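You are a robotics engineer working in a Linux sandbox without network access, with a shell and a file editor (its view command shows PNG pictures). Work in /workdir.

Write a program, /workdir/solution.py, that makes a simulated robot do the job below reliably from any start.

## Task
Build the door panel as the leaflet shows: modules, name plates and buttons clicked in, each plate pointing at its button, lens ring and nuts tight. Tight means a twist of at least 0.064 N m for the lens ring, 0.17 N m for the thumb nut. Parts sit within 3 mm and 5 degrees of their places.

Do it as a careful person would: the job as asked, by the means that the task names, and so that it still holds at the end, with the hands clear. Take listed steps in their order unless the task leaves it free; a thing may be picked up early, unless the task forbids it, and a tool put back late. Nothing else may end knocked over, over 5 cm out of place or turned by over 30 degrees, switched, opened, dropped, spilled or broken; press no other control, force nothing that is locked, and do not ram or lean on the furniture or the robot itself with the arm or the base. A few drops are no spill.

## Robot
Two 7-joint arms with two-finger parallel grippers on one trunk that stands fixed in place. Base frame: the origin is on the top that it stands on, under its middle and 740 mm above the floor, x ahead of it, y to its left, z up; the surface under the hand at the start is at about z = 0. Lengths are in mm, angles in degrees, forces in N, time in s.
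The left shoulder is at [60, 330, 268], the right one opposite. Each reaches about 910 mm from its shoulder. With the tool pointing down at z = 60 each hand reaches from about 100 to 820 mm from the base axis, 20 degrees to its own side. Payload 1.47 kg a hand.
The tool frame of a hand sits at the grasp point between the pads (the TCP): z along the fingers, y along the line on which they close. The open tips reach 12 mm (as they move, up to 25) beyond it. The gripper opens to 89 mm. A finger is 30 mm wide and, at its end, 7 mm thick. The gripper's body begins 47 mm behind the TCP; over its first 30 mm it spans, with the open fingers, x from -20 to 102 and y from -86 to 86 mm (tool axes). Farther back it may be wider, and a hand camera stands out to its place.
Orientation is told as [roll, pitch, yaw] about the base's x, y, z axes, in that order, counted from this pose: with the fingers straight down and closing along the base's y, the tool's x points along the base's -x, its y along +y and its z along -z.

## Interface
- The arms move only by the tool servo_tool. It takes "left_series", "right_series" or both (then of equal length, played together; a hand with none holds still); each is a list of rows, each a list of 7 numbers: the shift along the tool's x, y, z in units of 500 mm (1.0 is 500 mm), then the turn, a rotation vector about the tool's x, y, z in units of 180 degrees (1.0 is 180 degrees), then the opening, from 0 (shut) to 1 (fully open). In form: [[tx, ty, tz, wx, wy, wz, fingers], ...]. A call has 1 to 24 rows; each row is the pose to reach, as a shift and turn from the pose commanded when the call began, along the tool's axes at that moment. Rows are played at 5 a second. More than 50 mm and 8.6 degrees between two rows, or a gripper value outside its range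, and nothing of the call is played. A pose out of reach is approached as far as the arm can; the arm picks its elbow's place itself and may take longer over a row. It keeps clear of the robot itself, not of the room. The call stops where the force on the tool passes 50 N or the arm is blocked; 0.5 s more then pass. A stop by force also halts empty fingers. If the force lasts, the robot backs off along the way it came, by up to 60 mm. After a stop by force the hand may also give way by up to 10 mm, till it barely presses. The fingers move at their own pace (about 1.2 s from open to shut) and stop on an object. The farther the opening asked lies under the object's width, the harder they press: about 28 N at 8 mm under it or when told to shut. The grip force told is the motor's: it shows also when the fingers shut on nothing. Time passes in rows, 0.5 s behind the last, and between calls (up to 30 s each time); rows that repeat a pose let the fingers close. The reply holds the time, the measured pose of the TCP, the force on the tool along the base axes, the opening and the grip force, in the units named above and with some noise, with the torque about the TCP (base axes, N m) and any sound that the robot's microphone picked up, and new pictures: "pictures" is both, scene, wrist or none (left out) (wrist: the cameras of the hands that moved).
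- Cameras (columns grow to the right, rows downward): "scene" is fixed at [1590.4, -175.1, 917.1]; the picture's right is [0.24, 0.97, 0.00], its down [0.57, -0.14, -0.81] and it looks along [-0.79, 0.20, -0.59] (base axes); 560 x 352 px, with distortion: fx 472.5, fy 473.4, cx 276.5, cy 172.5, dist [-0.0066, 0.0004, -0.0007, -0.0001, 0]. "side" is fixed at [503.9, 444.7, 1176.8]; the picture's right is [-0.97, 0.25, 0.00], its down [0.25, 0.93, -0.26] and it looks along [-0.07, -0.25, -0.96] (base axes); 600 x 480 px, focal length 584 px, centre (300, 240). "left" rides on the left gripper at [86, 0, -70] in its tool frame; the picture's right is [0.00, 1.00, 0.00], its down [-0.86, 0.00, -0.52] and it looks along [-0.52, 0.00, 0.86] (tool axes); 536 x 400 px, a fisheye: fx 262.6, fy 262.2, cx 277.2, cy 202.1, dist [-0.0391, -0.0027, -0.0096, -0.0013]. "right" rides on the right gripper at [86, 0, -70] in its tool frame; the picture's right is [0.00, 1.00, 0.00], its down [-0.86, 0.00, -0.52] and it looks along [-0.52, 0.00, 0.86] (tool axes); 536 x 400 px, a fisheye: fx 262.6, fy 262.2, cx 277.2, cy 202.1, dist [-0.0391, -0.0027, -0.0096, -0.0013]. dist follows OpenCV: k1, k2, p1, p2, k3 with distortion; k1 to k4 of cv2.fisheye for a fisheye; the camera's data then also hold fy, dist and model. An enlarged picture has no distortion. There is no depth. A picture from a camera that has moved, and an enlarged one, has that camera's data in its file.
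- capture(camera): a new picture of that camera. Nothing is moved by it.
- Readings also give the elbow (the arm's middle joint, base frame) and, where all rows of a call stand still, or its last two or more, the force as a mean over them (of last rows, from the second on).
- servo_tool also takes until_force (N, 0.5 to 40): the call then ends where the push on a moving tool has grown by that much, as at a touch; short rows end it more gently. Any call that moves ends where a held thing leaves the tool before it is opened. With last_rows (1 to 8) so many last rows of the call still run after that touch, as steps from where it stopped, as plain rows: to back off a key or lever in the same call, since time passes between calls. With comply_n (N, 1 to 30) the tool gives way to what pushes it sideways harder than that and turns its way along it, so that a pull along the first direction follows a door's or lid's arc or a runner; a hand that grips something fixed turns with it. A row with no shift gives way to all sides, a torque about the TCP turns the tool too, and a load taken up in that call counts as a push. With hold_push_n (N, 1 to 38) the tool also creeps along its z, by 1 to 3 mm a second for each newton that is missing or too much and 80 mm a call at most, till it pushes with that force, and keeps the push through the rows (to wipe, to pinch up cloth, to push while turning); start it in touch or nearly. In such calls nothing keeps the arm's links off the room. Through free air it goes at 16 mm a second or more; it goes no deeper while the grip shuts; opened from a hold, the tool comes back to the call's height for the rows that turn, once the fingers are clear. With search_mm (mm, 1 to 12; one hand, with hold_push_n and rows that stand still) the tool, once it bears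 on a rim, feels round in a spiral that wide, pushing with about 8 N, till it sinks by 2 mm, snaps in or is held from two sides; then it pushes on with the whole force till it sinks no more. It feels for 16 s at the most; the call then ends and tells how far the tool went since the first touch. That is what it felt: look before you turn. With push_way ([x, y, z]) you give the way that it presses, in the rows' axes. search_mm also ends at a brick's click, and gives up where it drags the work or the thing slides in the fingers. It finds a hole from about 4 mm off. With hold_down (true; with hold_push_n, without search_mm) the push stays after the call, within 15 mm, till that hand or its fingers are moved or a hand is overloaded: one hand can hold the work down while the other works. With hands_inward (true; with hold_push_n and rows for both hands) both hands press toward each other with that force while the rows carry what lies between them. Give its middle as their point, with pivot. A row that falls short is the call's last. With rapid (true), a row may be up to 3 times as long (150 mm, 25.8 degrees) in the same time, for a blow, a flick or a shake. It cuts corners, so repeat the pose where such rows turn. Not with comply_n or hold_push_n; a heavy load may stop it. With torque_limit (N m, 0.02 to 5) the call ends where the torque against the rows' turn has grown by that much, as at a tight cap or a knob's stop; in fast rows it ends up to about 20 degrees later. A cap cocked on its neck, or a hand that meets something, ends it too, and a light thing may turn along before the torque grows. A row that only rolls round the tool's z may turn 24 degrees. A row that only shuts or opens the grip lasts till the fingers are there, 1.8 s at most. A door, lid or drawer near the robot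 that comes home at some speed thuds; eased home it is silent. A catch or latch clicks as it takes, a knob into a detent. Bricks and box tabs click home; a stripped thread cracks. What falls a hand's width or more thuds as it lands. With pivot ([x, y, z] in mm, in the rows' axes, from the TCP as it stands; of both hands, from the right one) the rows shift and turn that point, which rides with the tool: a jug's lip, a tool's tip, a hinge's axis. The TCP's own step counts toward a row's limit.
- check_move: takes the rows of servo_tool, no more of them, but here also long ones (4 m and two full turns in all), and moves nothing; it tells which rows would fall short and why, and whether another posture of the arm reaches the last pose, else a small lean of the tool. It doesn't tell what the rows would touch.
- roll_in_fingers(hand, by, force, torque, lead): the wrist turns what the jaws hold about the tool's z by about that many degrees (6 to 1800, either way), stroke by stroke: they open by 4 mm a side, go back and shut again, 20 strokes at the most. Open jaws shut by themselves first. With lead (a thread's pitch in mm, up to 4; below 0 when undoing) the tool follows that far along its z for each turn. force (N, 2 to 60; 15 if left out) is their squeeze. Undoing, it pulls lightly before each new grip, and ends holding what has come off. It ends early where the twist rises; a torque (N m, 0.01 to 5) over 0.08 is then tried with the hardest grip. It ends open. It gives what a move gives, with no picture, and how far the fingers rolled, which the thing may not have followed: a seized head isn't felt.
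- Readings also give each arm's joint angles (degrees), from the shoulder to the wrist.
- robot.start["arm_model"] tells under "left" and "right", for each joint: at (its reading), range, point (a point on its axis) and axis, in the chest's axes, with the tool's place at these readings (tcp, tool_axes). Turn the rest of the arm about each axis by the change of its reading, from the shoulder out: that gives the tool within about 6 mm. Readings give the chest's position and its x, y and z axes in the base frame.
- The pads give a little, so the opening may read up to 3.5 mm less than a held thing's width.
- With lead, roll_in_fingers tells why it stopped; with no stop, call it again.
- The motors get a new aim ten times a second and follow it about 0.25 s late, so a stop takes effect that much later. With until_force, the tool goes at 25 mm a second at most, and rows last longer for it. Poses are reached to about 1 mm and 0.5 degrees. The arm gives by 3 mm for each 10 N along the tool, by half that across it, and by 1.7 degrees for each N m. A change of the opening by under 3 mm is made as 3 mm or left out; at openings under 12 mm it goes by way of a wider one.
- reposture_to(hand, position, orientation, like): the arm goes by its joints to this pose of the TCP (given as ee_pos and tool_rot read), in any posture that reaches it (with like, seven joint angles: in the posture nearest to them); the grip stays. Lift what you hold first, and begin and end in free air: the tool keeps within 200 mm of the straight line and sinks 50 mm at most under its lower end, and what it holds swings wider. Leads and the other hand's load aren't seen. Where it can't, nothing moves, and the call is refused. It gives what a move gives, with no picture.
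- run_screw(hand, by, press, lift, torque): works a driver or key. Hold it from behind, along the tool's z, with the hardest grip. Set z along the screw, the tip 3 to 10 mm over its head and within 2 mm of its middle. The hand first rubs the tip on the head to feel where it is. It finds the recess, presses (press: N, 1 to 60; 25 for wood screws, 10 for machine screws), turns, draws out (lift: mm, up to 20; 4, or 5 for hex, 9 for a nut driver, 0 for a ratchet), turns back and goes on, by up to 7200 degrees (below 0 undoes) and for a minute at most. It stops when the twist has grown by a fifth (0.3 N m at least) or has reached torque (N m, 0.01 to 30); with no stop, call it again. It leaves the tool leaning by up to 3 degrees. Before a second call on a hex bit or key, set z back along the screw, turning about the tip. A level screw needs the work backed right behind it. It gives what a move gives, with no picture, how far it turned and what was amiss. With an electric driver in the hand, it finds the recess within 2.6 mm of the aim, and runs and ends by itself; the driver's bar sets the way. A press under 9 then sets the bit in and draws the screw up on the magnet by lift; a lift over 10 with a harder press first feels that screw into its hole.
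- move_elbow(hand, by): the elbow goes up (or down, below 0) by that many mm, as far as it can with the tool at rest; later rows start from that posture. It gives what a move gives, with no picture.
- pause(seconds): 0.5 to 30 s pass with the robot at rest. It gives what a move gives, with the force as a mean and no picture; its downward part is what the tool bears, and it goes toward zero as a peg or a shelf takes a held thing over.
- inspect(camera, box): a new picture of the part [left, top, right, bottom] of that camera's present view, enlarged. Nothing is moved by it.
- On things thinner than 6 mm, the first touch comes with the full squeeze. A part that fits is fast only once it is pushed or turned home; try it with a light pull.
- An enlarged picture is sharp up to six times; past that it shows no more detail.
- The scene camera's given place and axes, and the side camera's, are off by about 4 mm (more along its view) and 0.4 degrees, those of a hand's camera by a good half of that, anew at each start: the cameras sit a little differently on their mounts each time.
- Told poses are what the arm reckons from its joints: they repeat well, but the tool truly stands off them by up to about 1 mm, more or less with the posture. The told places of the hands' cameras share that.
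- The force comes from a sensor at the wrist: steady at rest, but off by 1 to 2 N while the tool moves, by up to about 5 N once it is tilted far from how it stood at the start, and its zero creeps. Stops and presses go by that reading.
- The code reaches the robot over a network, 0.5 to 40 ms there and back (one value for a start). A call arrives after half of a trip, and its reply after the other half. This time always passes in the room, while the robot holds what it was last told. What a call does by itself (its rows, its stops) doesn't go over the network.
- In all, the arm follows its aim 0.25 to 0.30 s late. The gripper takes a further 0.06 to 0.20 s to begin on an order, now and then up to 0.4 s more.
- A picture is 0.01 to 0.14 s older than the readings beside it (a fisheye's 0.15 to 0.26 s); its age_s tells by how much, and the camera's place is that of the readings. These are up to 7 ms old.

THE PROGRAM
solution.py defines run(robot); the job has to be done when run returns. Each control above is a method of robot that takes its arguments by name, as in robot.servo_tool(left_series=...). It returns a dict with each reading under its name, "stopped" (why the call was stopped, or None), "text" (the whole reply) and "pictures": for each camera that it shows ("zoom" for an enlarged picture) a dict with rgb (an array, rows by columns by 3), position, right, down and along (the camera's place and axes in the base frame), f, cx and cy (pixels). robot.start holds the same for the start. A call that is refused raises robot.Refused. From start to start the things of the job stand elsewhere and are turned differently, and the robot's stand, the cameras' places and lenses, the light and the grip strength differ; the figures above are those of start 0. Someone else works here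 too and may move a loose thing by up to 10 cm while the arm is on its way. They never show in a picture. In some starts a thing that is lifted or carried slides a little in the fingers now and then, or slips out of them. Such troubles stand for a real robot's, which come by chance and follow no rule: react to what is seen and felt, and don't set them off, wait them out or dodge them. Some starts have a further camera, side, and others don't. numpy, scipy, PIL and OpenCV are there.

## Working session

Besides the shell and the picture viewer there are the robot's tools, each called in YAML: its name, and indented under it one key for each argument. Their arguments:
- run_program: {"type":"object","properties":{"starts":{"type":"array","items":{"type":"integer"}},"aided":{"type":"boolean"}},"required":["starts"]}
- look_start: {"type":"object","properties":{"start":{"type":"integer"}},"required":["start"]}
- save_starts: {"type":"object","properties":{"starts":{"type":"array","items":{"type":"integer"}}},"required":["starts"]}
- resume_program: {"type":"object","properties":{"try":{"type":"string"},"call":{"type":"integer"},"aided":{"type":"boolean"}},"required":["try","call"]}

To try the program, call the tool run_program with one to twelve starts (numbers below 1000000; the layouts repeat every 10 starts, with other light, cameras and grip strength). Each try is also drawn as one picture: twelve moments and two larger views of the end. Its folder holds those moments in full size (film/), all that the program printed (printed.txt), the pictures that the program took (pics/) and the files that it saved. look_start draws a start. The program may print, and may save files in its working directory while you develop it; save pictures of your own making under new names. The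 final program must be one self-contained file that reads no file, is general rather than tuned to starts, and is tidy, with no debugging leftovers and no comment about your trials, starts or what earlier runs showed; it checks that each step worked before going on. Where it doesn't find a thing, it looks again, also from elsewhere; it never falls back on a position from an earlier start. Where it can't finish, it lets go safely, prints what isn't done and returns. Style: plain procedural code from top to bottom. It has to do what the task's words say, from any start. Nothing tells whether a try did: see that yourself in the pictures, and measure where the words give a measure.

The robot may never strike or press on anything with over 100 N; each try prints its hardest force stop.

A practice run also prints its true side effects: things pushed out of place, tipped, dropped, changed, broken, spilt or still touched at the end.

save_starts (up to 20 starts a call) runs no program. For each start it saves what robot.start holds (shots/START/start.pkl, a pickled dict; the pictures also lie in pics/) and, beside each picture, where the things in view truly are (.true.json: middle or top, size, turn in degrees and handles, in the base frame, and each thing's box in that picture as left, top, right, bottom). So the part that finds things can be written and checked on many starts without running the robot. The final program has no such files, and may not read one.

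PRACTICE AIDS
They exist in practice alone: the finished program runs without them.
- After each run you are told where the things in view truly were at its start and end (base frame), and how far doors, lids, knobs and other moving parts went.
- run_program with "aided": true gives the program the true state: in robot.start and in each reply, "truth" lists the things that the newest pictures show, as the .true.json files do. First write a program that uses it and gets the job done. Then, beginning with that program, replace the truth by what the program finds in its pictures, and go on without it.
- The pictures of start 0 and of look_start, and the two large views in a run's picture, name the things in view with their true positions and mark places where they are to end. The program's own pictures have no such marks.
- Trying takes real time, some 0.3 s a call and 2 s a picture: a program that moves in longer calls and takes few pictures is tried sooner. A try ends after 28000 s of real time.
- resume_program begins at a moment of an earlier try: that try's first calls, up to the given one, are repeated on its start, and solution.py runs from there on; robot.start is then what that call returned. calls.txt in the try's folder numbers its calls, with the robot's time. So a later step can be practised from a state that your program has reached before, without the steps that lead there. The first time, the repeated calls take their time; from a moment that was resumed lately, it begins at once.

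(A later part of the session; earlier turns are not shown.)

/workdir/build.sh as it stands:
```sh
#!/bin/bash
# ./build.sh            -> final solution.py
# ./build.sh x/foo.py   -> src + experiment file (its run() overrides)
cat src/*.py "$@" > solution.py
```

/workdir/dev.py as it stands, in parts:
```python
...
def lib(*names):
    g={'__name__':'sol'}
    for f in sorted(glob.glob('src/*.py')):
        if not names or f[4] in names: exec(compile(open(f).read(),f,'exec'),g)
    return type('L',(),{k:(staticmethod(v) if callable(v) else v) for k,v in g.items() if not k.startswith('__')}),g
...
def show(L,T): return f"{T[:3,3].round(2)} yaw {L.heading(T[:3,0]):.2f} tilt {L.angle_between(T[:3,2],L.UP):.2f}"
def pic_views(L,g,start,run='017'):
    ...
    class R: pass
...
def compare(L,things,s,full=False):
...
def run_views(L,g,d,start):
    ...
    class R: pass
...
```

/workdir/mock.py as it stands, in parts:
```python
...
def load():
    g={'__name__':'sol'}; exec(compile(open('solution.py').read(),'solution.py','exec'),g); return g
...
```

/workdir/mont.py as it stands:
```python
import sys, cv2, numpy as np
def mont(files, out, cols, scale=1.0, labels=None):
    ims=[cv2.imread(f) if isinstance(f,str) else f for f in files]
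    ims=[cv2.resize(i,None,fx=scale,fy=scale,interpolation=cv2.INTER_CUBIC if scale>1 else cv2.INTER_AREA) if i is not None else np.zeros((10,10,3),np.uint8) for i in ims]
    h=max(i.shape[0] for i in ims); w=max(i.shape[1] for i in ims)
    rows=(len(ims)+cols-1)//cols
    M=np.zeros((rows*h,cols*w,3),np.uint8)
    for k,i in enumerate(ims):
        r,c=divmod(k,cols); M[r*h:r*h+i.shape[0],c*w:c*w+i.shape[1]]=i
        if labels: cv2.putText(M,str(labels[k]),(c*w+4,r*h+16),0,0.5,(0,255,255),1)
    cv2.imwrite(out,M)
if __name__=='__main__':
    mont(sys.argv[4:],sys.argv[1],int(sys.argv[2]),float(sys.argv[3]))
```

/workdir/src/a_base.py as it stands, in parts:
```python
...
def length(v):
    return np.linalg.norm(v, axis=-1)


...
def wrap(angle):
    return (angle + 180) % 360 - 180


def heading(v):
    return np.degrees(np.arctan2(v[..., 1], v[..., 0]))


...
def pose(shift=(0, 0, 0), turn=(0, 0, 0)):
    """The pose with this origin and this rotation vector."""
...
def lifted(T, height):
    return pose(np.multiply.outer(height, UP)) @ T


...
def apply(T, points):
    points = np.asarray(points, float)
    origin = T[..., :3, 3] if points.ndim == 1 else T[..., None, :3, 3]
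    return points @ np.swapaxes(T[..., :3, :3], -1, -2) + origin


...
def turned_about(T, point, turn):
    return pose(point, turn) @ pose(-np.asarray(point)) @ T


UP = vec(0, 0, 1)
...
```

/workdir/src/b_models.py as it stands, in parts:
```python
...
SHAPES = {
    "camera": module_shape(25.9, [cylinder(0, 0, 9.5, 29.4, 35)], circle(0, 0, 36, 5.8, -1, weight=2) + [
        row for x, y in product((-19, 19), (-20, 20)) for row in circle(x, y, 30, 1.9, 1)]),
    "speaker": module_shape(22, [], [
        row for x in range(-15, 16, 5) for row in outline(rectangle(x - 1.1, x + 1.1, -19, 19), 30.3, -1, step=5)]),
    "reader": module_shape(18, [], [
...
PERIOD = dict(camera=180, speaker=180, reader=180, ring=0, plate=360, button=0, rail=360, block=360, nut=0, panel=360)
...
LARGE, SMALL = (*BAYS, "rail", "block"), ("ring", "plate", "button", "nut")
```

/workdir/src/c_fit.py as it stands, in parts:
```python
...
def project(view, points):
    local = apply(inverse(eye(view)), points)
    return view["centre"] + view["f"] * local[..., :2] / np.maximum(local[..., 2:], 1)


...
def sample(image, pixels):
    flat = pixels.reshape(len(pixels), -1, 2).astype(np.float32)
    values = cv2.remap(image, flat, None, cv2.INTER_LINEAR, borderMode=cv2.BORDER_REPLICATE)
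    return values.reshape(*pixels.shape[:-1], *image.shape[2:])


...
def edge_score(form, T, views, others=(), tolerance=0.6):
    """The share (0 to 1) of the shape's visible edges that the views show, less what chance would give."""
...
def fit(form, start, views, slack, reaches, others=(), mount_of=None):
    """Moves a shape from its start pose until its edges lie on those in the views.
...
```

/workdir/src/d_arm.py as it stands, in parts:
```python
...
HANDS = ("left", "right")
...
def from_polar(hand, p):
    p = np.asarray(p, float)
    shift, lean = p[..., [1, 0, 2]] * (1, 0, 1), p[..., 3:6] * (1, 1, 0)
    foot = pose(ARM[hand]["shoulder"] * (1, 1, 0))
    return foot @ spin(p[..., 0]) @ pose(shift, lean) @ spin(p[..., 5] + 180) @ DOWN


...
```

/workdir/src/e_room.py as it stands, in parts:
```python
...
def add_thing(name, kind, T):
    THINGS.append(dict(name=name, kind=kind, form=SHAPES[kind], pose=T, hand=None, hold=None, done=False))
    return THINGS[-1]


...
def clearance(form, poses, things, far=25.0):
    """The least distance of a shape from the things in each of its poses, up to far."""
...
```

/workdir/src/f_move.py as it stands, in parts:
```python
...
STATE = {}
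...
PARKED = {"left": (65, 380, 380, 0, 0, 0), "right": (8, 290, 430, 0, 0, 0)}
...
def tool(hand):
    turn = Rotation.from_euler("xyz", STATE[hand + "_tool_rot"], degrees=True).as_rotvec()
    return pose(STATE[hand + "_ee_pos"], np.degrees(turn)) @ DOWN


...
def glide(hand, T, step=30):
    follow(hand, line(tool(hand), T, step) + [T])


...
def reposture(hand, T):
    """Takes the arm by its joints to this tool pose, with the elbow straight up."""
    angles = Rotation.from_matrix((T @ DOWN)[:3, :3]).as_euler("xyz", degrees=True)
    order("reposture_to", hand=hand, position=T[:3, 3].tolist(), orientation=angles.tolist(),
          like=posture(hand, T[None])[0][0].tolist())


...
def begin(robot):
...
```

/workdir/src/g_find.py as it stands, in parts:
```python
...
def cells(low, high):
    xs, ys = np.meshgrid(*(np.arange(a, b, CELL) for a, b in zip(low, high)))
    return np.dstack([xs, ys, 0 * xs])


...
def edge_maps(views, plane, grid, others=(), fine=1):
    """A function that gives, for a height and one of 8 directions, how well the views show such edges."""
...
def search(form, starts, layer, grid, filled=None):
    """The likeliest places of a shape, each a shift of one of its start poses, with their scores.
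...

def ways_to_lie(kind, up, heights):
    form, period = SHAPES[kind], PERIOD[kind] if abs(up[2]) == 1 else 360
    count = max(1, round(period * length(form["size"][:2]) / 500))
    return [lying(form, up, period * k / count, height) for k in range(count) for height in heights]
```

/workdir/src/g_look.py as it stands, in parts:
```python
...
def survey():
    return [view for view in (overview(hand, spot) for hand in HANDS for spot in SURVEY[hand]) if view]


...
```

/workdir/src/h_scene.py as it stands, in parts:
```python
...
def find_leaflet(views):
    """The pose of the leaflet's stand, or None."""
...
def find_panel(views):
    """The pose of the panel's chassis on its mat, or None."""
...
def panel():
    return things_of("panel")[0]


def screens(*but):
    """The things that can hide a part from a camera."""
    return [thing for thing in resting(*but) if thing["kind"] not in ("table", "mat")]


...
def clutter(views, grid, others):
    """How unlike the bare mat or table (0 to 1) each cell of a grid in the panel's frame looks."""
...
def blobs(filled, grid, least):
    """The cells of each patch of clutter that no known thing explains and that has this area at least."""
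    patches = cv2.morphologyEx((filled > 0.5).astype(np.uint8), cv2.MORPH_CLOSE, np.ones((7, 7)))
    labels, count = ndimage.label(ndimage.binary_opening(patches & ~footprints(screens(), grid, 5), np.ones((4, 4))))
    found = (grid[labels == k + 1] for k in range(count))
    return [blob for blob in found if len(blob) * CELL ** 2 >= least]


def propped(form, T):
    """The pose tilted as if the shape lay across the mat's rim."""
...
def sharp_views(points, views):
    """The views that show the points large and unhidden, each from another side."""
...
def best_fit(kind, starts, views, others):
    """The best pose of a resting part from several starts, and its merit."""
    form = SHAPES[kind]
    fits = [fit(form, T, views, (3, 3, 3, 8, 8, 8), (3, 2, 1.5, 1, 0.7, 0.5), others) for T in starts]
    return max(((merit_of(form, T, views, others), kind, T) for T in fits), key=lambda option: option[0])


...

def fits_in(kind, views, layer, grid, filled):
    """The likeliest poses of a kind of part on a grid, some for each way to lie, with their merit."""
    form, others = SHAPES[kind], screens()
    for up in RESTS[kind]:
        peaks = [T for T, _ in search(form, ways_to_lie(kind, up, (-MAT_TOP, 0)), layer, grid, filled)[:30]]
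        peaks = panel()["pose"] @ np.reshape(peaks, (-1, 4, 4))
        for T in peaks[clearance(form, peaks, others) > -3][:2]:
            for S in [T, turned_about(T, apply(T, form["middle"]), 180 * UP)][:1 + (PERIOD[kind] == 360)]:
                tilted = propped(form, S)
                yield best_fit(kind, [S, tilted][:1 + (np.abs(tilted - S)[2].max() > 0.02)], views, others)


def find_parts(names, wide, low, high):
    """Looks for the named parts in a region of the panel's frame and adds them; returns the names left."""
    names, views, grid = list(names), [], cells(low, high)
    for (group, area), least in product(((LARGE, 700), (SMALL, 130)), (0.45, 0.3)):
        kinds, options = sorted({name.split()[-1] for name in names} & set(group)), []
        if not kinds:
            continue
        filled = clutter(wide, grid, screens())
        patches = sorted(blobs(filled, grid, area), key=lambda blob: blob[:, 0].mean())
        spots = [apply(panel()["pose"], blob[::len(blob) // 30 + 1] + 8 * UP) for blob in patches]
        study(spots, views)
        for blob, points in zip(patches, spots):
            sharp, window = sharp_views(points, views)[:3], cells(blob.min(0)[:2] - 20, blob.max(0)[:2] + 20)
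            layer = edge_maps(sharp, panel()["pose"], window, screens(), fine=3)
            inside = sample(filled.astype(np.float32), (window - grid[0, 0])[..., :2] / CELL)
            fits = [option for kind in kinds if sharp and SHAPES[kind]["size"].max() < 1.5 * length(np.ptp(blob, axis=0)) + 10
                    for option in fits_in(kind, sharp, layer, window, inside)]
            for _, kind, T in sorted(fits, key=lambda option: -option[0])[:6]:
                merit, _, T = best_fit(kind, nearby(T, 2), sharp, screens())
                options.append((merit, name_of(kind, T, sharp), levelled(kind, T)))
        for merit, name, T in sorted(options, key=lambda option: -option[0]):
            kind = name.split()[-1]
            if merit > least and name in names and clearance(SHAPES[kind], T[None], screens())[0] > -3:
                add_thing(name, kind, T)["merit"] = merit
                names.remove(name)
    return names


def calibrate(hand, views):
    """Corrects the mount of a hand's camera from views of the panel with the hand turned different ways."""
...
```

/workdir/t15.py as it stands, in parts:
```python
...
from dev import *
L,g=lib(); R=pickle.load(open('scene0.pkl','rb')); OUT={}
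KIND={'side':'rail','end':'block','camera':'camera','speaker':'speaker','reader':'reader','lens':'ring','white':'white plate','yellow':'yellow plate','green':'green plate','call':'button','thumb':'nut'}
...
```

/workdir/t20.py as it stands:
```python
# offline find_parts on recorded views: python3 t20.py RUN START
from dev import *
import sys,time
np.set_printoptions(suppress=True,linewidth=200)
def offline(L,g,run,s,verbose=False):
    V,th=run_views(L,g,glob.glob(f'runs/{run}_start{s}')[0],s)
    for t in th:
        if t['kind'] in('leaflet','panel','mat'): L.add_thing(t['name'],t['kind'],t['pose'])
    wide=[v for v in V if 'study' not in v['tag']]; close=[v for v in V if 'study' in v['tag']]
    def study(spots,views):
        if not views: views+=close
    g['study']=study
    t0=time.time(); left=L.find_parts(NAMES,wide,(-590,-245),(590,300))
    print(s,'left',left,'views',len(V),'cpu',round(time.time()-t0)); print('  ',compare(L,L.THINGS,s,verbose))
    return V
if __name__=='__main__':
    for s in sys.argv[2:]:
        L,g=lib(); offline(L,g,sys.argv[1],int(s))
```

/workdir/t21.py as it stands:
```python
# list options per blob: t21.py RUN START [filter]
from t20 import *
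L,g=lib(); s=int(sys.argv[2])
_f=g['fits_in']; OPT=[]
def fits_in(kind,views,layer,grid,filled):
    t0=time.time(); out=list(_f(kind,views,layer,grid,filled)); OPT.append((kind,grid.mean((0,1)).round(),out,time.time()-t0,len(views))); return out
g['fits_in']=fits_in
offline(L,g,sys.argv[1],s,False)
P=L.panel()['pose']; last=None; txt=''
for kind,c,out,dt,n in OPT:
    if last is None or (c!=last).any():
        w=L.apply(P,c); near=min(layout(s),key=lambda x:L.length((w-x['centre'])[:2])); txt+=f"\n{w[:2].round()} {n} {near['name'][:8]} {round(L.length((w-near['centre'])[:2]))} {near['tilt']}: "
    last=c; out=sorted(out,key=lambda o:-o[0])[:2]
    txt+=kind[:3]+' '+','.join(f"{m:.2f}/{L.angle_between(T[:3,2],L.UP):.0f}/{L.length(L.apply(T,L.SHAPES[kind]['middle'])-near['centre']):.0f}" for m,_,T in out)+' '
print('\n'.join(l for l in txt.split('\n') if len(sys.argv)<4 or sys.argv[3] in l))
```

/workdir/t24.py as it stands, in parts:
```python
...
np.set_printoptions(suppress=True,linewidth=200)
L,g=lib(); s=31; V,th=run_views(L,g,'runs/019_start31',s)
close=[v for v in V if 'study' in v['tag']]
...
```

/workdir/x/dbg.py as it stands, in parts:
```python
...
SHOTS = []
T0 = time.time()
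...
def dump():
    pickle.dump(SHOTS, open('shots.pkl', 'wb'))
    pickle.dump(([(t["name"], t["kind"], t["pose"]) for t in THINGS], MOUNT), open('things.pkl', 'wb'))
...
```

```bash
cd /workdir && python3 - <<'E'
p='src/h_scene.py'; s=open(p).read()
s=s.replace('''[:1 + (PERIOD[kind] == 360)]:''','''[:1 + (period_of(kind, up) == 360)]:''')
open(p,'w').write(s)
p='src/g_find.py'; s=open(p).read()
s=s.replace('''def ways_to_lie(kind, up, heights):
    form, period = SHAPES[kind], PERIOD[kind] if abs(up[2]) == 1 else 360
''','''def period_of(kind, up):
    return PERIOD[kind] if abs(up[2]) == 1 else 360


def ways_to_lie(kind, up, heights):
    form, period = SHAPES[kind], period_of(kind, up)
''')
open(p,'w').write(s)
E
cat > t23.py <<'E'
from dev import *
import sys,time
np.set_printoptions(suppress=True,linewidth=200)
L,g=lib(); s=31; V,th=run_views(L,g,'runs/019_start31',s)
for t in th:
    if t['kind'] in('leaflet','panel','mat'): L.add_thing(t['name'],t['kind'],t['pose'])
wide=[v for v in V if 'study' not in v['tag']]; close=[v for v in V if 'study' in v['tag']]
grid=L.cells((-590,-245),(590,300)); filled=L.clutter(wide,grid,L.screens()); ims=[]
c=np.array([258,415,11.]);P=L.panel()['pose']
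blob=min(L.blobs(filled,grid,130),key=lambda b:L.length(L.apply(P,b.mean(0))-c)); points=L.apply(P,blob[::len(blob)//30+1]+8*L.UP)
sharp=L.sharp_views(points,close)[:3]; window=L.cells(blob.min(0)[:2]-20,blob.max(0)[:2]+20)
inside=L.sample(filled.astype(np.float32),(window-grid[0,0])[...,:2]/L.CELL); form=L.SHAPES['nut']
layer=L.edge_maps(sharp,P,window,L.screens(),3)
for T,sc in L.search(form,L.ways_to_lie('nut',(0,1,0),(-8,0)),layer,window,inside)[:8]:
    T=P@T; r=[L.best_fit('nut',[S],sharp,[]) for S in (T,L.turned_about(T,L.apply(T,form['middle']),180*L.UP))]
    print(round(sc,2),(L.apply(T,form['middle'])-c).round(1),T[:3,2].round(1),[round(x[0],2) for x in r])
for v in sharp: ims.append(cv2.resize(L.sample(v['rgb'],L.project(v,L.apply(P,window+3*L.UP)))[:,:,::-1],(400,400)))
ims.append(cv2.resize(np.dstack([(inside*255).astype(np.uint8)]*3),(400,400)))
cv2.imwrite('v/a.png',np.hstack(ims))
E
python3 t23.py
```

```text
0.31 [4.5 3.5 0.3] [0.7 0.7 0. ] [np.float64(0.17), np.float64(0.15)]
0.3 [-5.1  0.3  0.3] [0.7 0.7 0. ] [np.float64(0.12), np.float64(0.08)]
0.29 [-0.8 -1.8  0.3] [0.7 0.7 0. ] [np.float64(0.13), np.float64(0.15)]
0.28 [1.3 4.6 0.3] [ 0.7 -0.8  0. ] [np.float64(0.18), np.float64(0.07)]
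0.28 [ 0.2 -5.   0.3] [0.7 0.7 0. ] [np.float64(0.13), np.float64(0.14)]
0.26 [6.6 1.4 0.3] [0.7 0.7 0. ] [np.float64(0.15), np.float64(0.16)]
0.26 [-1.9  9.8  8.3] [-0.8  0.7 -0. ] [np.float64(-0.15), np.float64(-0.21)]
0.26 [-3.   6.7  8.3] [-0.8  0.7 -0. ] [np.float64(-0.19), np.float64(-0.22)]
```

View /workdir/v/a.png

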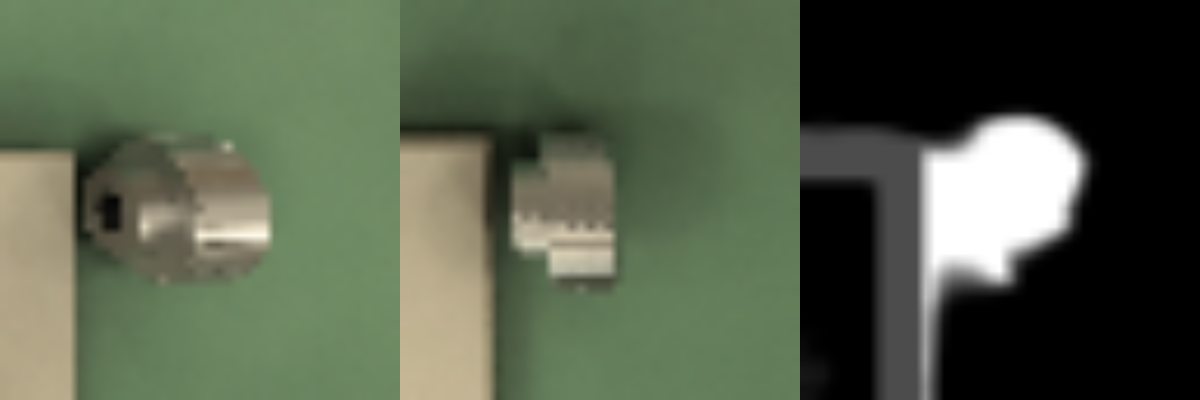

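```bash
cd /workdir && python3 - <<'E'
p='src/h_scene.py'; s=open(p).read()
s=s.replace('''def fits_in(kind, views, layer, grid, filled):''','''def fits_in(kind, views, layer, grid, filled, effort):''')
s=s.replace('''        for T in peaks[clearance(form, peaks, others) > -3][:2]:
            for S in [T, turned_about(T, apply(T, form["middle"]), 180 * UP)][:1 + (period_of(kind, up) == 360)]:
                tilted = propped(form, S)
                yield best_fit(kind, [S, tilted][:1 + (np.abs(tilted - S)[2].max() > 0.02)], views, others)
''','''        peaks = peaks[clearance(form, peaks, others) > -3][:1 + effort ** 2]
        for T, turn in product(peaks, range(0, period_of(kind, up) or 1, 180 // effort)):
            level = turned_about(T, apply(T, form["middle"]), turn * UP)
            tilted = propped(form, level)
            yield best_fit(kind, [level, tilted][:1 + (np.abs(tilted - level)[2].max() > 0.02)], views, others)
''')
s=s.replace('''for (group, area), least in product(((LARGE, 700), (SMALL, 130)), (0.45, 0.3)):''','''for (group, area), (least, effort) in product(((LARGE, 700), (SMALL, 130)), ((0.45, 1), (0.3, 2))):''')
s=s.replace("window, inside)]","window, inside, effort)]")
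open(p,'w').write(s)
s=open('t21.py').read().replace("grid,filled)","grid,filled,effort)"); open('t21.py','w').write(s)
E
python3 t21.py 019 31 thumb
cat > x/e14.py <<'E'

NAMES=['camera','speaker','reader','block','block','rail','rail','ring','yellow plate','green plate','white plate','nut','nut','button','button','button']
def run(robot):
  try:
    begin(robot)
    for h in HANDS:
        glide(h, lifted(tool(h), 400 - tool(h)[2, 3]))
    for h in HANDS:
        reposture(h, from_polar(h, PARKED[h]))
    V = survey()
    T = find_leaflet(V); add_thing("leaflet", "leaflet", T)
    P = find_panel(V); add_thing("panel", "panel", P); add_thing("mat", "mat", P)
    for h in HANDS[::-1]:
        panel()["pose"] = calibrate(h, V)
    left = find_parts(NAMES, V, (-590, -245), (590, 300))
    print("missing", left, "views", len(SHOTS), "t", STATE["time"], "real", round(time.time() - T0))
  finally:
    dump()
E
./build.sh x/dbg.py x/e14.py
```

```text
31 left [] views 52 cpu 83
   rea:0.74 spe:0.70 cam:0.67 rai:0.62 blo:0.60 blo:0.60 rai:0.57 but:0.61 gre:0.58 but:0.57 nut:0.57 yel:0.53 but:0.53 whi:0.51 rin:0.47 nut:0.45
[229. 316.] 2 thumb nu 3 0: but 0.23/179/3,0.23/179/4 nut 0.56/1/0,0.25/179/3 pla 0.17/0/5,0.16/1/5 rin 0.21/1/3,0.17/2/6 
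[255. 420.] 2 thumb nu 5 84: but 0.23/91/5,0.19/88/4 nut 0.17/90/6,0.17/0/3 pla 0.23/91/8,0.19/1/6 rin 0.16/1/5,0.14/6/6 
[255. 420.] 2 thumb nu 5 84: nut 0.45/86/1,0.31/93/3 
```

run_program:
  starts: [30,32,33,34,36,37,39]

```text
start 30: the program crashed; ended at 49 s after 57 calls; force stops 0; side effects: none; picture: runs/020_start30/film.png
truly, at the start (base frame, mm): side rail middle [494.0, 70.0, 23.0], turned 135.0 degrees; end block middle [174.0, 449.0, 10.0], turned -173.0 degrees; side rail middle [603.0, 110.0, 20.0], turned 147.0 degrees; end block middle [403.0, 329.0, 10.0], turned -125.0 degrees; camera module middle [550.0, -263.0, 24.0], turned -177.0 degrees; speaker module middle [724.0, -294.0, 19.0], turned 144.0 degrees; reader module middle [625.0, -130.0, 23.0], turned 138.0 degrees; lens ring middle [718.0, -204.0, 14.0], turned 111.0 degrees; white name plate middle [146.0, 178.0, 16.0], turned 90.0 degrees; call button middle [300.0, 153.0, 16.0], turned 153.0 degrees; yellow name plate middle [237.0, 131.0, 16.0], turned 135.0 degrees; call button middle [244.0, 186.0, 16.0], turned 96.0 degrees; green name plate middle [85.0, 6.0, 8.0], turned 23.0 degrees; call button middle [167.0, 259.0, 16.0], turned -46.0 degrees; thumb nut middle [211.0, 317.0, 16.0], turned -88.0 degrees; thumb nut middle [236.0, 356.0, 16.0], turned 149.0 degrees
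truly, at the end (base frame, mm): side rail middle [494.0, 70.0, 23.0], turned 135.0 degrees; end block middle [174.0, 449.0, 10.0], turned -173.0 degrees; side rail middle [603.0, 110.0, 20.0], turned 147.0 degrees; end block middle [403.0, 329.0, 10.0], turned -125.0 degrees; camera module middle [550.0, -263.0, 24.0], turned -177.0 degrees; speaker module middle [724.0, -294.0, 19.0], turned 144.0 degrees; reader module middle [625.0, -130.0, 23.0], turned 138.0 degrees; lens ring middle [718.0, -204.0, 14.0], turned 111.0 degrees; white name plate middle [146.0, 178.0, 16.0], turned 90.0 degrees; call button middle [300.0, 153.0, 16.0], turned 153.0 degrees; yellow name plate middle [237.0, 131.0, 16.0], turned 135.0 degrees; call button middle [244.0, 186.0, 16.0], turned 96.0 degrees; green name plate middle [85.0, 6.0, 8.0], turned 23.0 degrees; call button middle [167.0, 259.0, 16.0], turned -46.0 degrees; thumb nut middle [211.0, 317.0, 16.0], turned -88.0 degrees; thumb nut middle [236.0, 356.0, 16.0], turned 149.0 degrees
Traceback (most recent call last):
  File "solution.py", line 1247, in run
    panel()["pose"] = calibrate(h, V)
                      ~~~~~~~~~^^^^^^
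  File "solution.py", line 1190, in calibrate
    point = apply(panel()["pose"], (x, 0, PANEL_TOP))
  File "solution.py", line 77, in apply
    origin = T[..., :3, 3] if points.ndim == 1 else T[..., None, :3, 3]
             ~^^^^^^^^^^^^
TypeError: 'NoneType' object is not subscriptable

start 32: the program ran to its end; ended at 238 s after 191 calls; force stops 0; side effects: none; picture: runs/020_start32/film.png
truly, at the start (base frame, mm): side rail middle [494.0, 70.0, 23.0], turned 135.0 degrees; end block middle [477.0, 153.0, 18.0], turned -142.0 degrees; side rail middle [649.0, 69.0, 15.0], turned -40.0 degrees; end block middle [291.0, 303.0, 18.0], turned 135.0 degrees; camera module middle [578.0, -223.0, 26.0], turned -39.0 degrees; speaker module middle [608.0, -330.0, 20.0], turned 145.0 degrees; reader module middle [697.0, -91.0, 23.0], turned -168.0 degrees; lens ring middle [693.0, -198.0, 14.0], turned 25.0 degrees; white name plate middle [105.0, 186.0, 13.0], turned 90.0 degrees; call button middle [283.0, 177.0, 16.0], turned 135.0 degrees; yellow name plate middle [237.0, 131.0, 16.0], turned 135.0 degrees; call button middle [240.0, 219.0, 16.0], turned 135.0 degrees; green name plate middle [194.0, 173.0, 16.0], turned 135.0 degrees; call button middle [163.0, 258.0, 16.0], turned 59.0 degrees; thumb nut middle [201.0, 324.0, 16.0], turned 128.0 degrees; thumb nut middle [391.0, 310.0, 9.0], turned -63.0 degrees
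truly, at the end (base frame, mm): side rail middle [494.0, 70.0, 23.0], turned 135.0 degrees; end block middle [477.0, 153.0, 18.0], turned -142.0 degrees; side rail middle [649.0, 69.0, 15.0], turned -40.0 degrees; end block middle [291.0, 303.0, 18.0], turned 135.0 degrees; camera module middle [578.0, -223.0, 26.0], turned -39.0 degrees; speaker module middle [608.0, -330.0, 20.0], turned 145.0 degrees; reader module middle [697.0, -91.0, 23.0], turned -168.0 degrees; lens ring middle [693.0, -198.0, 14.0], turned 25.0 degrees; white name plate middle [105.0, 186.0, 13.0], turned 90.0 degrees; call button middle [283.0, 177.0, 16.0], turned 135.0 degrees; yellow name plate middle [237.0, 131.0, 16.0], turned 135.0 degrees; call button middle [240.0, 219.0, 16.0], turned 135.0 degrees; green name plate middle [194.0, 173.0, 16.0], turned 135.0 degrees; call button middle [163.0, 258.0, 16.0], turned 59.0 degrees; thumb nut middle [201.0, 324.0, 16.0], turned 128.0 degrees; thumb nut middle [391.0, 310.0, 9.0], turned -63.0 degrees
missing [] views 53 t 237.4 real 386

start 33: the program crashed; ended at 49 s after 57 calls; force stops 0; side effects: none; picture: runs/020_start33/film.png
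truly, at the start (base frame, mm): side rail middle [582.0, 101.0, 15.0], turned 139.0 degrees; end block middle [246.0, 413.0, 10.0], turned 46.0 degrees; side rail middle [482.0, 53.0, 23.0], turned 107.0 degrees; end block middle [412.0, 227.0, 16.0], turned 124.0 degrees; camera module middle [552.0, -286.0, 26.0], turned 154.0 degrees; speaker module middle [592.0, -369.0, 21.0], turned -137.0 degrees; reader module middle [645.0, -102.0, 23.0], turned -176.0 degrees; lens ring middle [671.0, -196.0, 14.0], turned -54.0 degrees; white name plate middle [52.0, 157.0, 9.0], turned 146.0 degrees; call button middle [272.0, 146.0, 16.0], turned -51.0 degrees; yellow name plate middle [202.0, 95.0, 16.0], turned 135.0 degrees; call button middle [206.0, 156.0, 16.0], turned -38.0 degrees; green name plate middle [159.0, 138.0, 16.0], turned 135.0 degrees; call button middle [160.0, 191.0, 16.0], turned -155.0 degrees; thumb nut middle [216.0, 255.0, 16.0], turned 10.0 degrees; thumb nut middle [199.0, 354.0, 9.0], turned -68.0 degrees
truly, at the end (base frame, mm): side rail middle [582.0, 101.0, 15.0], turned 139.0 degrees; end block middle [246.0, 413.0, 10.0], turned 46.0 degrees; side rail middle [482.0, 53.0, 23.0], turned 107.0 degrees; end block middle [412.0, 227.0, 16.0], turned 124.0 degrees; camera module middle [552.0, -286.0, 26.0], turned 154.0 degrees; speaker module middle [592.0, -369.0, 21.0], turned -137.0 degrees; reader module middle [645.0, -102.0, 23.0], turned -176.0 degrees; lens ring middle [671.0, -196.0, 14.0], turned -54.0 degrees; white name plate middle [52.0, 157.0, 9.0], turned 146.0 degrees; call button middle [272.0, 146.0, 16.0], turned -51.0 degrees; yellow name plate middle [202.0, 95.0, 16.0], turned 135.0 degrees; call button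 middle [206.0, 156.0, 16.0], turned -38.0 degrees; green name plate middle [159.0, 138.0, 16.0], turned 135.0 degrees; call button middle [160.0, 191.0, 16.0], turned -155.0 degrees; thumb nut middle [216.0, 255.0, 16.0], turned 10.0 degrees; thumb nut middle [199.0, 354.0, 9.0], turned -68.0 degrees
Traceback (most recent call last):
  File "solution.py", line 1247, in run
    panel()["pose"] = calibrate(h, V)
                      ~~~~~~~~~^^^^^^
  File "solution.py", line 1190, in calibrate
    point = apply(panel()["pose"], (x, 0, PANEL_TOP))
  File "solution.py", line 77, in apply
    origin = T[..., :3, 3] if points.ndim == 1 else T[..., None, :3, 3]
             ~^^^^^^^^^^^^
TypeError: 'NoneType' object is not subscriptable

start 34: the program ran to its end; ended at 247 s after 197 calls; force stops 0; side effects: none; picture: runs/020_start34/film.png
truly, at the start (base frame, mm): side rail middle [494.0, 0.0, 23.0], turned 135.0 degrees; end block middle [416.0, 234.0, 10.0], turned 46.0 degrees; side rail middle [611.0, 17.0, 21.0], turned 127.0 degrees; end block middle [307.0, 275.0, 18.0], turned -82.0 degrees; camera module middle [578.0, -311.0, 26.0], turned -149.0 degrees; speaker module middle [484.0, -431.0, 15.0], turned -71.0 degrees; reader module middle [647.0, -148.0, 23.0], turned -81.0 degrees; lens ring middle [708.0, -224.0, 14.0], turned -55.0 degrees; white name plate middle [67.0, 72.0, 8.0], turned -141.0 degrees; call button middle [294.0, 132.0, 16.0], turned 146.0 degrees; yellow name plate middle [237.0, 60.0, 16.0], turned 135.0 degrees; call button middle [252.0, 153.0, 16.0], turned -149.0 degrees; green name plate middle [194.0, 103.0, 16.0], turned 135.0 degrees; call button middle [166.0, 200.0, 16.0], turned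 14.0 degrees; thumb nut middle [210.0, 264.0, 16.0], turned -96.0 degrees; thumb nut middle [182.0, 314.0, 8.0], turned -31.0 degrees
truly, at the end (base frame, mm): side rail middle [494.0, 0.0, 23.0], turned 135.0 degrees; end block middle [416.0, 234.0, 10.0], turned 46.0 degrees; side rail middle [611.0, 17.0, 21.0], turned 127.0 degrees; end block middle [307.0, 275.0, 18.0], turned -82.0 degrees; camera module middle [578.0, -311.0, 26.0], turned -149.0 degrees; speaker module middle [484.0, -431.0, 15.0], turned -71.0 degrees; reader module middle [647.0, -148.0, 23.0], turned -81.0 degrees; lens ring middle [708.0, -224.0, 14.0], turned -55.0 degrees; white name plate middle [67.0, 72.0, 8.0], turned -141.0 degrees; call button middle [294.0, 132.0, 16.0], turned 146.0 degrees; yellow name plate middle [237.0, 60.0, 16.0], turned 135.0 degrees; call button middle [252.0, 153.0, 16.0], turned -149.0 degrees; green name plate middle [194.0, 103.0, 16.0], turned 135.0 degrees; call button middle [166.0, 200.0, 16.0], turned 14.0 degrees; thumb nut middle [210.0, 264.0, 16.0], turned -96.0 degrees; thumb nut middle [182.0, 314.0, 8.0], turned -31.0 degrees
!! LEANT reposture_to the right upper arm leant on something, up to 7 N [7.0, -35.2, -49.8, 108.8, -26.3, 95.2, 25.6] [-27.1, 22.4, -0.3, 102.5, 14.6, 83.1, -13.9]
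missing [] views 52 t 246.7 real 398

start 36: the program ran to its end; ended at 226 s after 193 calls; force stops 0; side effects: none; picture: runs/020_start36/film.png
truly, at the start (base frame, mm): side rail middle [333.0, 146.0, 23.0], turned 138.0 degrees; end block middle [350.0, 321.0, 10.0], turned -137.0 degrees; side rail middle [641.0, -44.0, 23.0], turned -76.0 degrees; end block middle [500.0, 155.0, 13.0], turned -146.0 degrees; camera module middle [458.0, -393.0, 18.0], turned -147.0 degrees; speaker module middle [791.0, -363.0, 15.0], turned -176.0 degrees; reader module middle [640.0, -227.0, 23.0], turned 91.0 degrees; lens ring middle [728.0, -247.0, 14.0], turned 135.0 degrees; white name plate middle [139.0, 145.0, 16.0], turned -43.0 degrees; call button middle [283.0, 106.0, 16.0], turned 135.0 degrees; yellow name plate middle [237.0, 60.0, 16.0], turned 135.0 degrees; call button middle [240.0, 149.0, 16.0], turned 135.0 degrees; green name plate middle [182.0, 93.0, 16.0], turned -103.0 degrees; call button middle [180.0, 208.0, 16.0], turned -148.0 degrees; thumb nut middle [223.0, 258.0, 16.0], turned 135.0 degrees; thumb nut middle [196.0, 317.0, 8.0], turned 117.0 degrees
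truly, at the end (base frame, mm): side rail middle [333.0, 146.0, 23.0], turned 138.0 degrees; end block middle [350.0, 321.0, 10.0], turned -137.0 degrees; side rail middle [641.0, -44.0, 23.0], turned -76.0 degrees; end block middle [500.0, 155.0, 13.0], turned -146.0 degrees; camera module middle [458.0, -393.0, 18.0], turned -147.0 degrees; speaker module middle [791.0, -363.0, 15.0], turned -176.0 degrees; reader module middle [642.0, -227.0, 23.0], turned 89.0 degrees; lens ring middle [728.0, -247.0, 14.0], turned 135.0 degrees; white name plate middle [139.0, 145.0, 16.0], turned -43.0 degrees; call button middle [283.0, 106.0, 16.0], turned 135.0 degrees; yellow name plate middle [237.0, 60.0, 16.0], turned 135.0 degrees; call button middle [240.0, 149.0, 16.0], turned 135.0 degrees; green name plate middle [182.0, 93.0, 16.0], turned -103.0 degrees; call button middle [180.0, 208.0, 16.0], turned -148.0 degrees; thumb nut middle [223.0, 258.0, 16.0], turned 135.0 degrees; thumb nut middle [196.0, 317.0, 8.0], turned 117.0 degrees
!! LEANT servo_tool the right upper arm leant on something, up to 12 N [6.3, -34.8, -49.2, 109.1, -26.0, 94.8, 25.6] [59.1, 58.9, -62.9, 127.0, -18.7, -25.0, 49.7]
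!! LEANT reposture_to the right upper arm leant on something, up to 10 N [6.3, -34.8, -49.2, 109.1, -26.0, 94.8, 25.6] [1.3, 29.3, 1.4, 115.4, -123.9, 26.1, 116.4]
!! LEANT servo_tool the right upper arm leant on something, up to 6 N [6.3, -34.8, -49.2, 109.1, -26.0, 94.8, 25.6] [-3.2, 34.7, 22.1, 95.3, -41.4, 39.0, 29.7]
missing [] views 56 t 225.6 real 385

start 37: the program ran to its end; ended at 251 s after 203 calls; force stops 0; side effects: none; picture: runs/020_start37/film.png
truly, at the start (base frame, mm): side rail middle [494.0, 70.0, 23.0], turned 135.0 degrees; end block middle [444.0, 246.0, 18.0], turned -61.0 degrees; side rail middle [572.0, 110.0, 23.0], turned 112.0 degrees; end block middle [291.0, 303.0, 18.0], turned 135.0 degrees; camera module middle [580.0, -191.0, 26.0], turned 135.0 degrees; speaker module middle [635.0, -242.0, 23.0], turned -100.0 degrees; reader module middle [753.0, -88.0, 23.0], turned 122.0 degrees; lens ring middle [690.0, -161.0, 14.0], turned 45.0 degrees; white name plate middle [69.0, 124.0, 8.0], turned 36.0 degrees; call button middle [271.0, 182.0, 16.0], turned -165.0 degrees; yellow name plate middle [293.0, 141.0, 16.0], turned -70.0 degrees; call button middle [240.0, 219.0, 16.0], turned 135.0 degrees; green name plate middle [182.0, 182.0, 16.0], turned 63.0 degrees; call button middle [203.0, 291.0, 16.0], turned -154.0 degrees; thumb nut middle [221.0, 344.0, 16.0], turned 45.0 degrees; thumb nut middle [243.0, 382.0, 16.0], turned -15.0 degrees
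truly, at the end (base frame, mm): side rail middle [494.0, 70.0, 23.0], turned 135.0 degrees; end block middle [444.0, 246.0, 18.0], turned -61.0 degrees; side rail middle [572.0, 110.0, 23.0], turned 112.0 degrees; end block middle [291.0, 303.0, 18.0], turned 135.0 degrees; camera module middle [580.0, -191.0, 26.0], turned 135.0 degrees; speaker module middle [635.0, -242.0, 23.0], turned -100.0 degrees; reader module middle [753.0, -88.0, 23.0], turned 122.0 degrees; lens ring middle [690.0, -161.0, 14.0], turned 45.0 degrees; white name plate middle [69.0, 124.0, 8.0], turned 36.0 degrees; call button middle [271.0, 182.0, 16.0], turned -165.0 degrees; yellow name plate middle [293.0, 141.0, 16.0], turned -70.0 degrees; call button middle [240.0, 219.0, 16.0], turned 135.0 degrees; green name plate middle [182.0, 182.0, 16.0], turned 63.0 degrees; call button middle [203.0, 291.0, 16.0], turned -154.0 degrees; thumb nut middle [221.0, 344.0, 16.0], turned 45.0 degrees; thumb nut middle [243.0, 382.0, 16.0], turned -15.0 degrees
!! LEANT servo_tool the right upper arm leant on something, up to 11 N [1.1, -31.5, -47.0, 109.0, -22.7, 93.5, 22.0] [7.6, 55.0, 2.8, 52.1, 10.2, 68.0, -6.0]
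missing [] views 54 t 250.5 real 400

start 39: the program ran to its end; ended at 291 s after 221 calls; force stops 0; side effects: none; picture: runs/020_start39/film.png
truly, at the start (base frame, mm): side rail middle [494.0, -1.0, 23.0], turned 135.0 degrees; end block middle [403.0, 152.0, 18.0], turned -58.0 degrees; side rail middle [634.0, 16.0, 20.0], turned -60.0 degrees; end block middle [375.0, 252.0, 17.0], turned 167.0 degrees; camera module middle [601.0, -272.0, 26.0], turned -95.0 degrees; speaker module middle [685.0, -437.0, 15.0], turned -50.0 degrees; reader module middle [749.0, -152.0, 23.0], turned -77.0 degrees; lens ring middle [716.0, -257.0, 14.0], turned 22.0 degrees; white name plate middle [102.0, 193.0, 12.0], turned 77.0 degrees; call button middle [285.0, 127.0, 16.0], turned -154.0 degrees; yellow name plate middle [237.0, 60.0, 16.0], turned 135.0 degrees; call button middle [220.0, 161.0, 16.0], turned -171.0 degrees; green name plate middle [103.0, -15.0, 8.0], turned -16.0 degrees; call button middle [193.0, 221.0, 16.0], turned -114.0 degrees; thumb nut middle [223.0, 258.0, 16.0], turned 135.0 degrees; thumb nut middle [207.0, 390.0, 8.0], turned 118.0 degrees
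truly, at the end (base frame, mm): side rail middle [494.0, -1.0, 23.0], turned 135.0 degrees; end block middle [403.0, 152.0, 18.0], turned -58.0 degrees; side rail middle [634.0, 16.0, 20.0], turned -60.0 degrees; end block middle [375.0, 252.0, 17.0], turned 167.0 degrees; camera module middle [601.0, -272.0, 26.0], turned -95.0 degrees; speaker module middle [685.0, -437.0, 15.0], turned -50.0 degrees; reader module middle [749.0, -152.0, 23.0], turned -77.0 degrees; lens ring middle [716.0, -257.0, 14.0], turned 22.0 degrees; white name plate middle [102.0, 193.0, 12.0], turned 77.0 degrees; call button middle [285.0, 127.0, 16.0], turned -154.0 degrees; yellow name plate middle [237.0, 60.0, 16.0], turned 135.0 degrees; call button middle [220.0, 161.0, 16.0], turned -171.0 degrees; green name plate middle [103.0, -15.0, 8.0], turned -16.0 degrees; call button middle [193.0, 221.0, 16.0], turned -114.0 degrees; thumb nut middle [223.0, 258.0, 16.0], turned 135.0 degrees; thumb nut middle [207.0, 390.0, 8.0], turned 118.0 degrees
!! LEANT servo_tool the right upper arm leant on something, up to 7 N [6.3, -35.1, -49.4, 109.2, -26.1, 94.6, 25.3] [-9.0, 37.3, 21.4, 81.5, -14.4, 65.1, 8.3]
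missing [] views 56 t 290.2 real 441
```

```bash
cd /workdir
for s in 32 34 36 37 39; do python3 - <<E
from dev import *
L,g=lib(); s=$s; V,th=run_views(L,g,f'runs/020_start{s}',s)
print(s,compare(L,th,s).replace(':0.00',''))
lf=[t for t in th if t['kind']=='leaflet'][0]['pose']; print('   leaflet',show(L,lf))
E
done; grep -n -i -B2 -A1 "leant" runs/020_start3[4679]/calls.txt | cut -c1-200 | head -20; head -3 runs/020_start36/calls.txt | cut -c1-300
```

```text
32 rea spe cam blo rai[!!d[-0.2 -0.5  0.1] tilt0/0 dy180] rai blo rin whi but but nut but yel gre nut
   leaflet [ 311.41 -183.31    4.32] yaw 124.10 tilt 60.26
34 rea spe blo cam rai blo rai rin but nut nut but but whi yel gre
   leaflet [ 326.43 -210.06    5.38] yaw 135.04 tilt 60.17
36 rea spe cam blo blo rai rai rin but nut nut but whi but yel gre
   leaflet [ 276.52 -180.28   11.04] yaw 134.99 tilt 59.88
37 spe rea blo cam blo rai rai but whi but but nut yel gre nut rin
   leaflet [ 304.94 -193.76    4.83] yaw 116.60 tilt 60.29
39 rea spe rai blo rai cam[!!d[ 0.1 -0.4 -6.2] tilt179/0 dy1] blo rin whi but but gre nut nut but yel
   leaflet [ 302.01 -217.25    3.97] yaw 127.48 tilt 60.32
1 1.6 s servo_tool
2 3.1 s servo_tool
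3 7.0 s reposture_to
```

```bash
cd /workdir && cat > t25.py <<'E'
from dev import *
import sys
np.set_printoptions(suppress=True,linewidth=200)
L,g=lib(); R=pickle.load(open('scene0.pkl','rb'))
for s in range(30,40):
    V=pic_views(L,g,s); T,P=R[s]; lf=L.add_thing('leaflet','leaflet',T)
    form,grid,others=L.SHAPES['panel'],L.cells((100,-400),(800,400)),[lf]
    found=L.search(form,L.ways_to_lie('panel',L.UP,[8]),L.edge_maps(V,L.pose(),grid,others),grid)
    fits=[L.fit(L.SHAPES['station'],T,V,(5,5,.1,.05,.05,2),(12,9,6,4,3,2),others) for T,_ in found[:5]]
    print(s,[f"{L.edge_score(L.SHAPES['station'],T,V,others,2.5):.2f}/{L.length(T[:3,3]-P[:3,3]):.0f}/{L.wrap(L.heading(T[:3,0])-135):.0f}" for T in fits])
E
python3 t25.py
```

```text
30 ['0.30/1/1', '0.24/32/0', '0.16/149/-180', '0.24/32/0', '0.13/179/-176']
31 ['0.34/0/-1', '0.24/34/-1', '0.16/148/-179', '0.18/33/-3', '0.12/115/-176']
32 ['0.45/0/-0', '0.33/34/0', '0.23/148/-180', '0.32/34/0', '0.16/115/-177']
33 ['0.35/0/-0', '0.25/33/-0', '0.17/148/180', '0.23/33/-0', '0.08/364/5']
34 ['0.43/0/0', '0.29/33/0', '0.20/148/-179', '0.28/34/0', '0.15/116/-178']
35 ['0.39/2/0', '0.21/148/180', '0.30/34/0', '0.26/34/0', '0.16/115/180']
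36 ['0.45/0/0', '0.33/33/0', '0.20/148/-178', '0.31/33/0', '0.15/181/-176']
37 ['0.46/0/-0', '0.32/32/-0', '0.21/148/-179', '0.33/34/-0', '0.15/181/-176']
38 ['0.48/0/0', '0.30/34/0', '0.17/148/-178', '0.30/32/0', '0.13/181/-178']
39 ['0.37/1/0', '0.27/33/0', '0.16/148/-177', '0.23/33/0', '0.13/115/-179']
```

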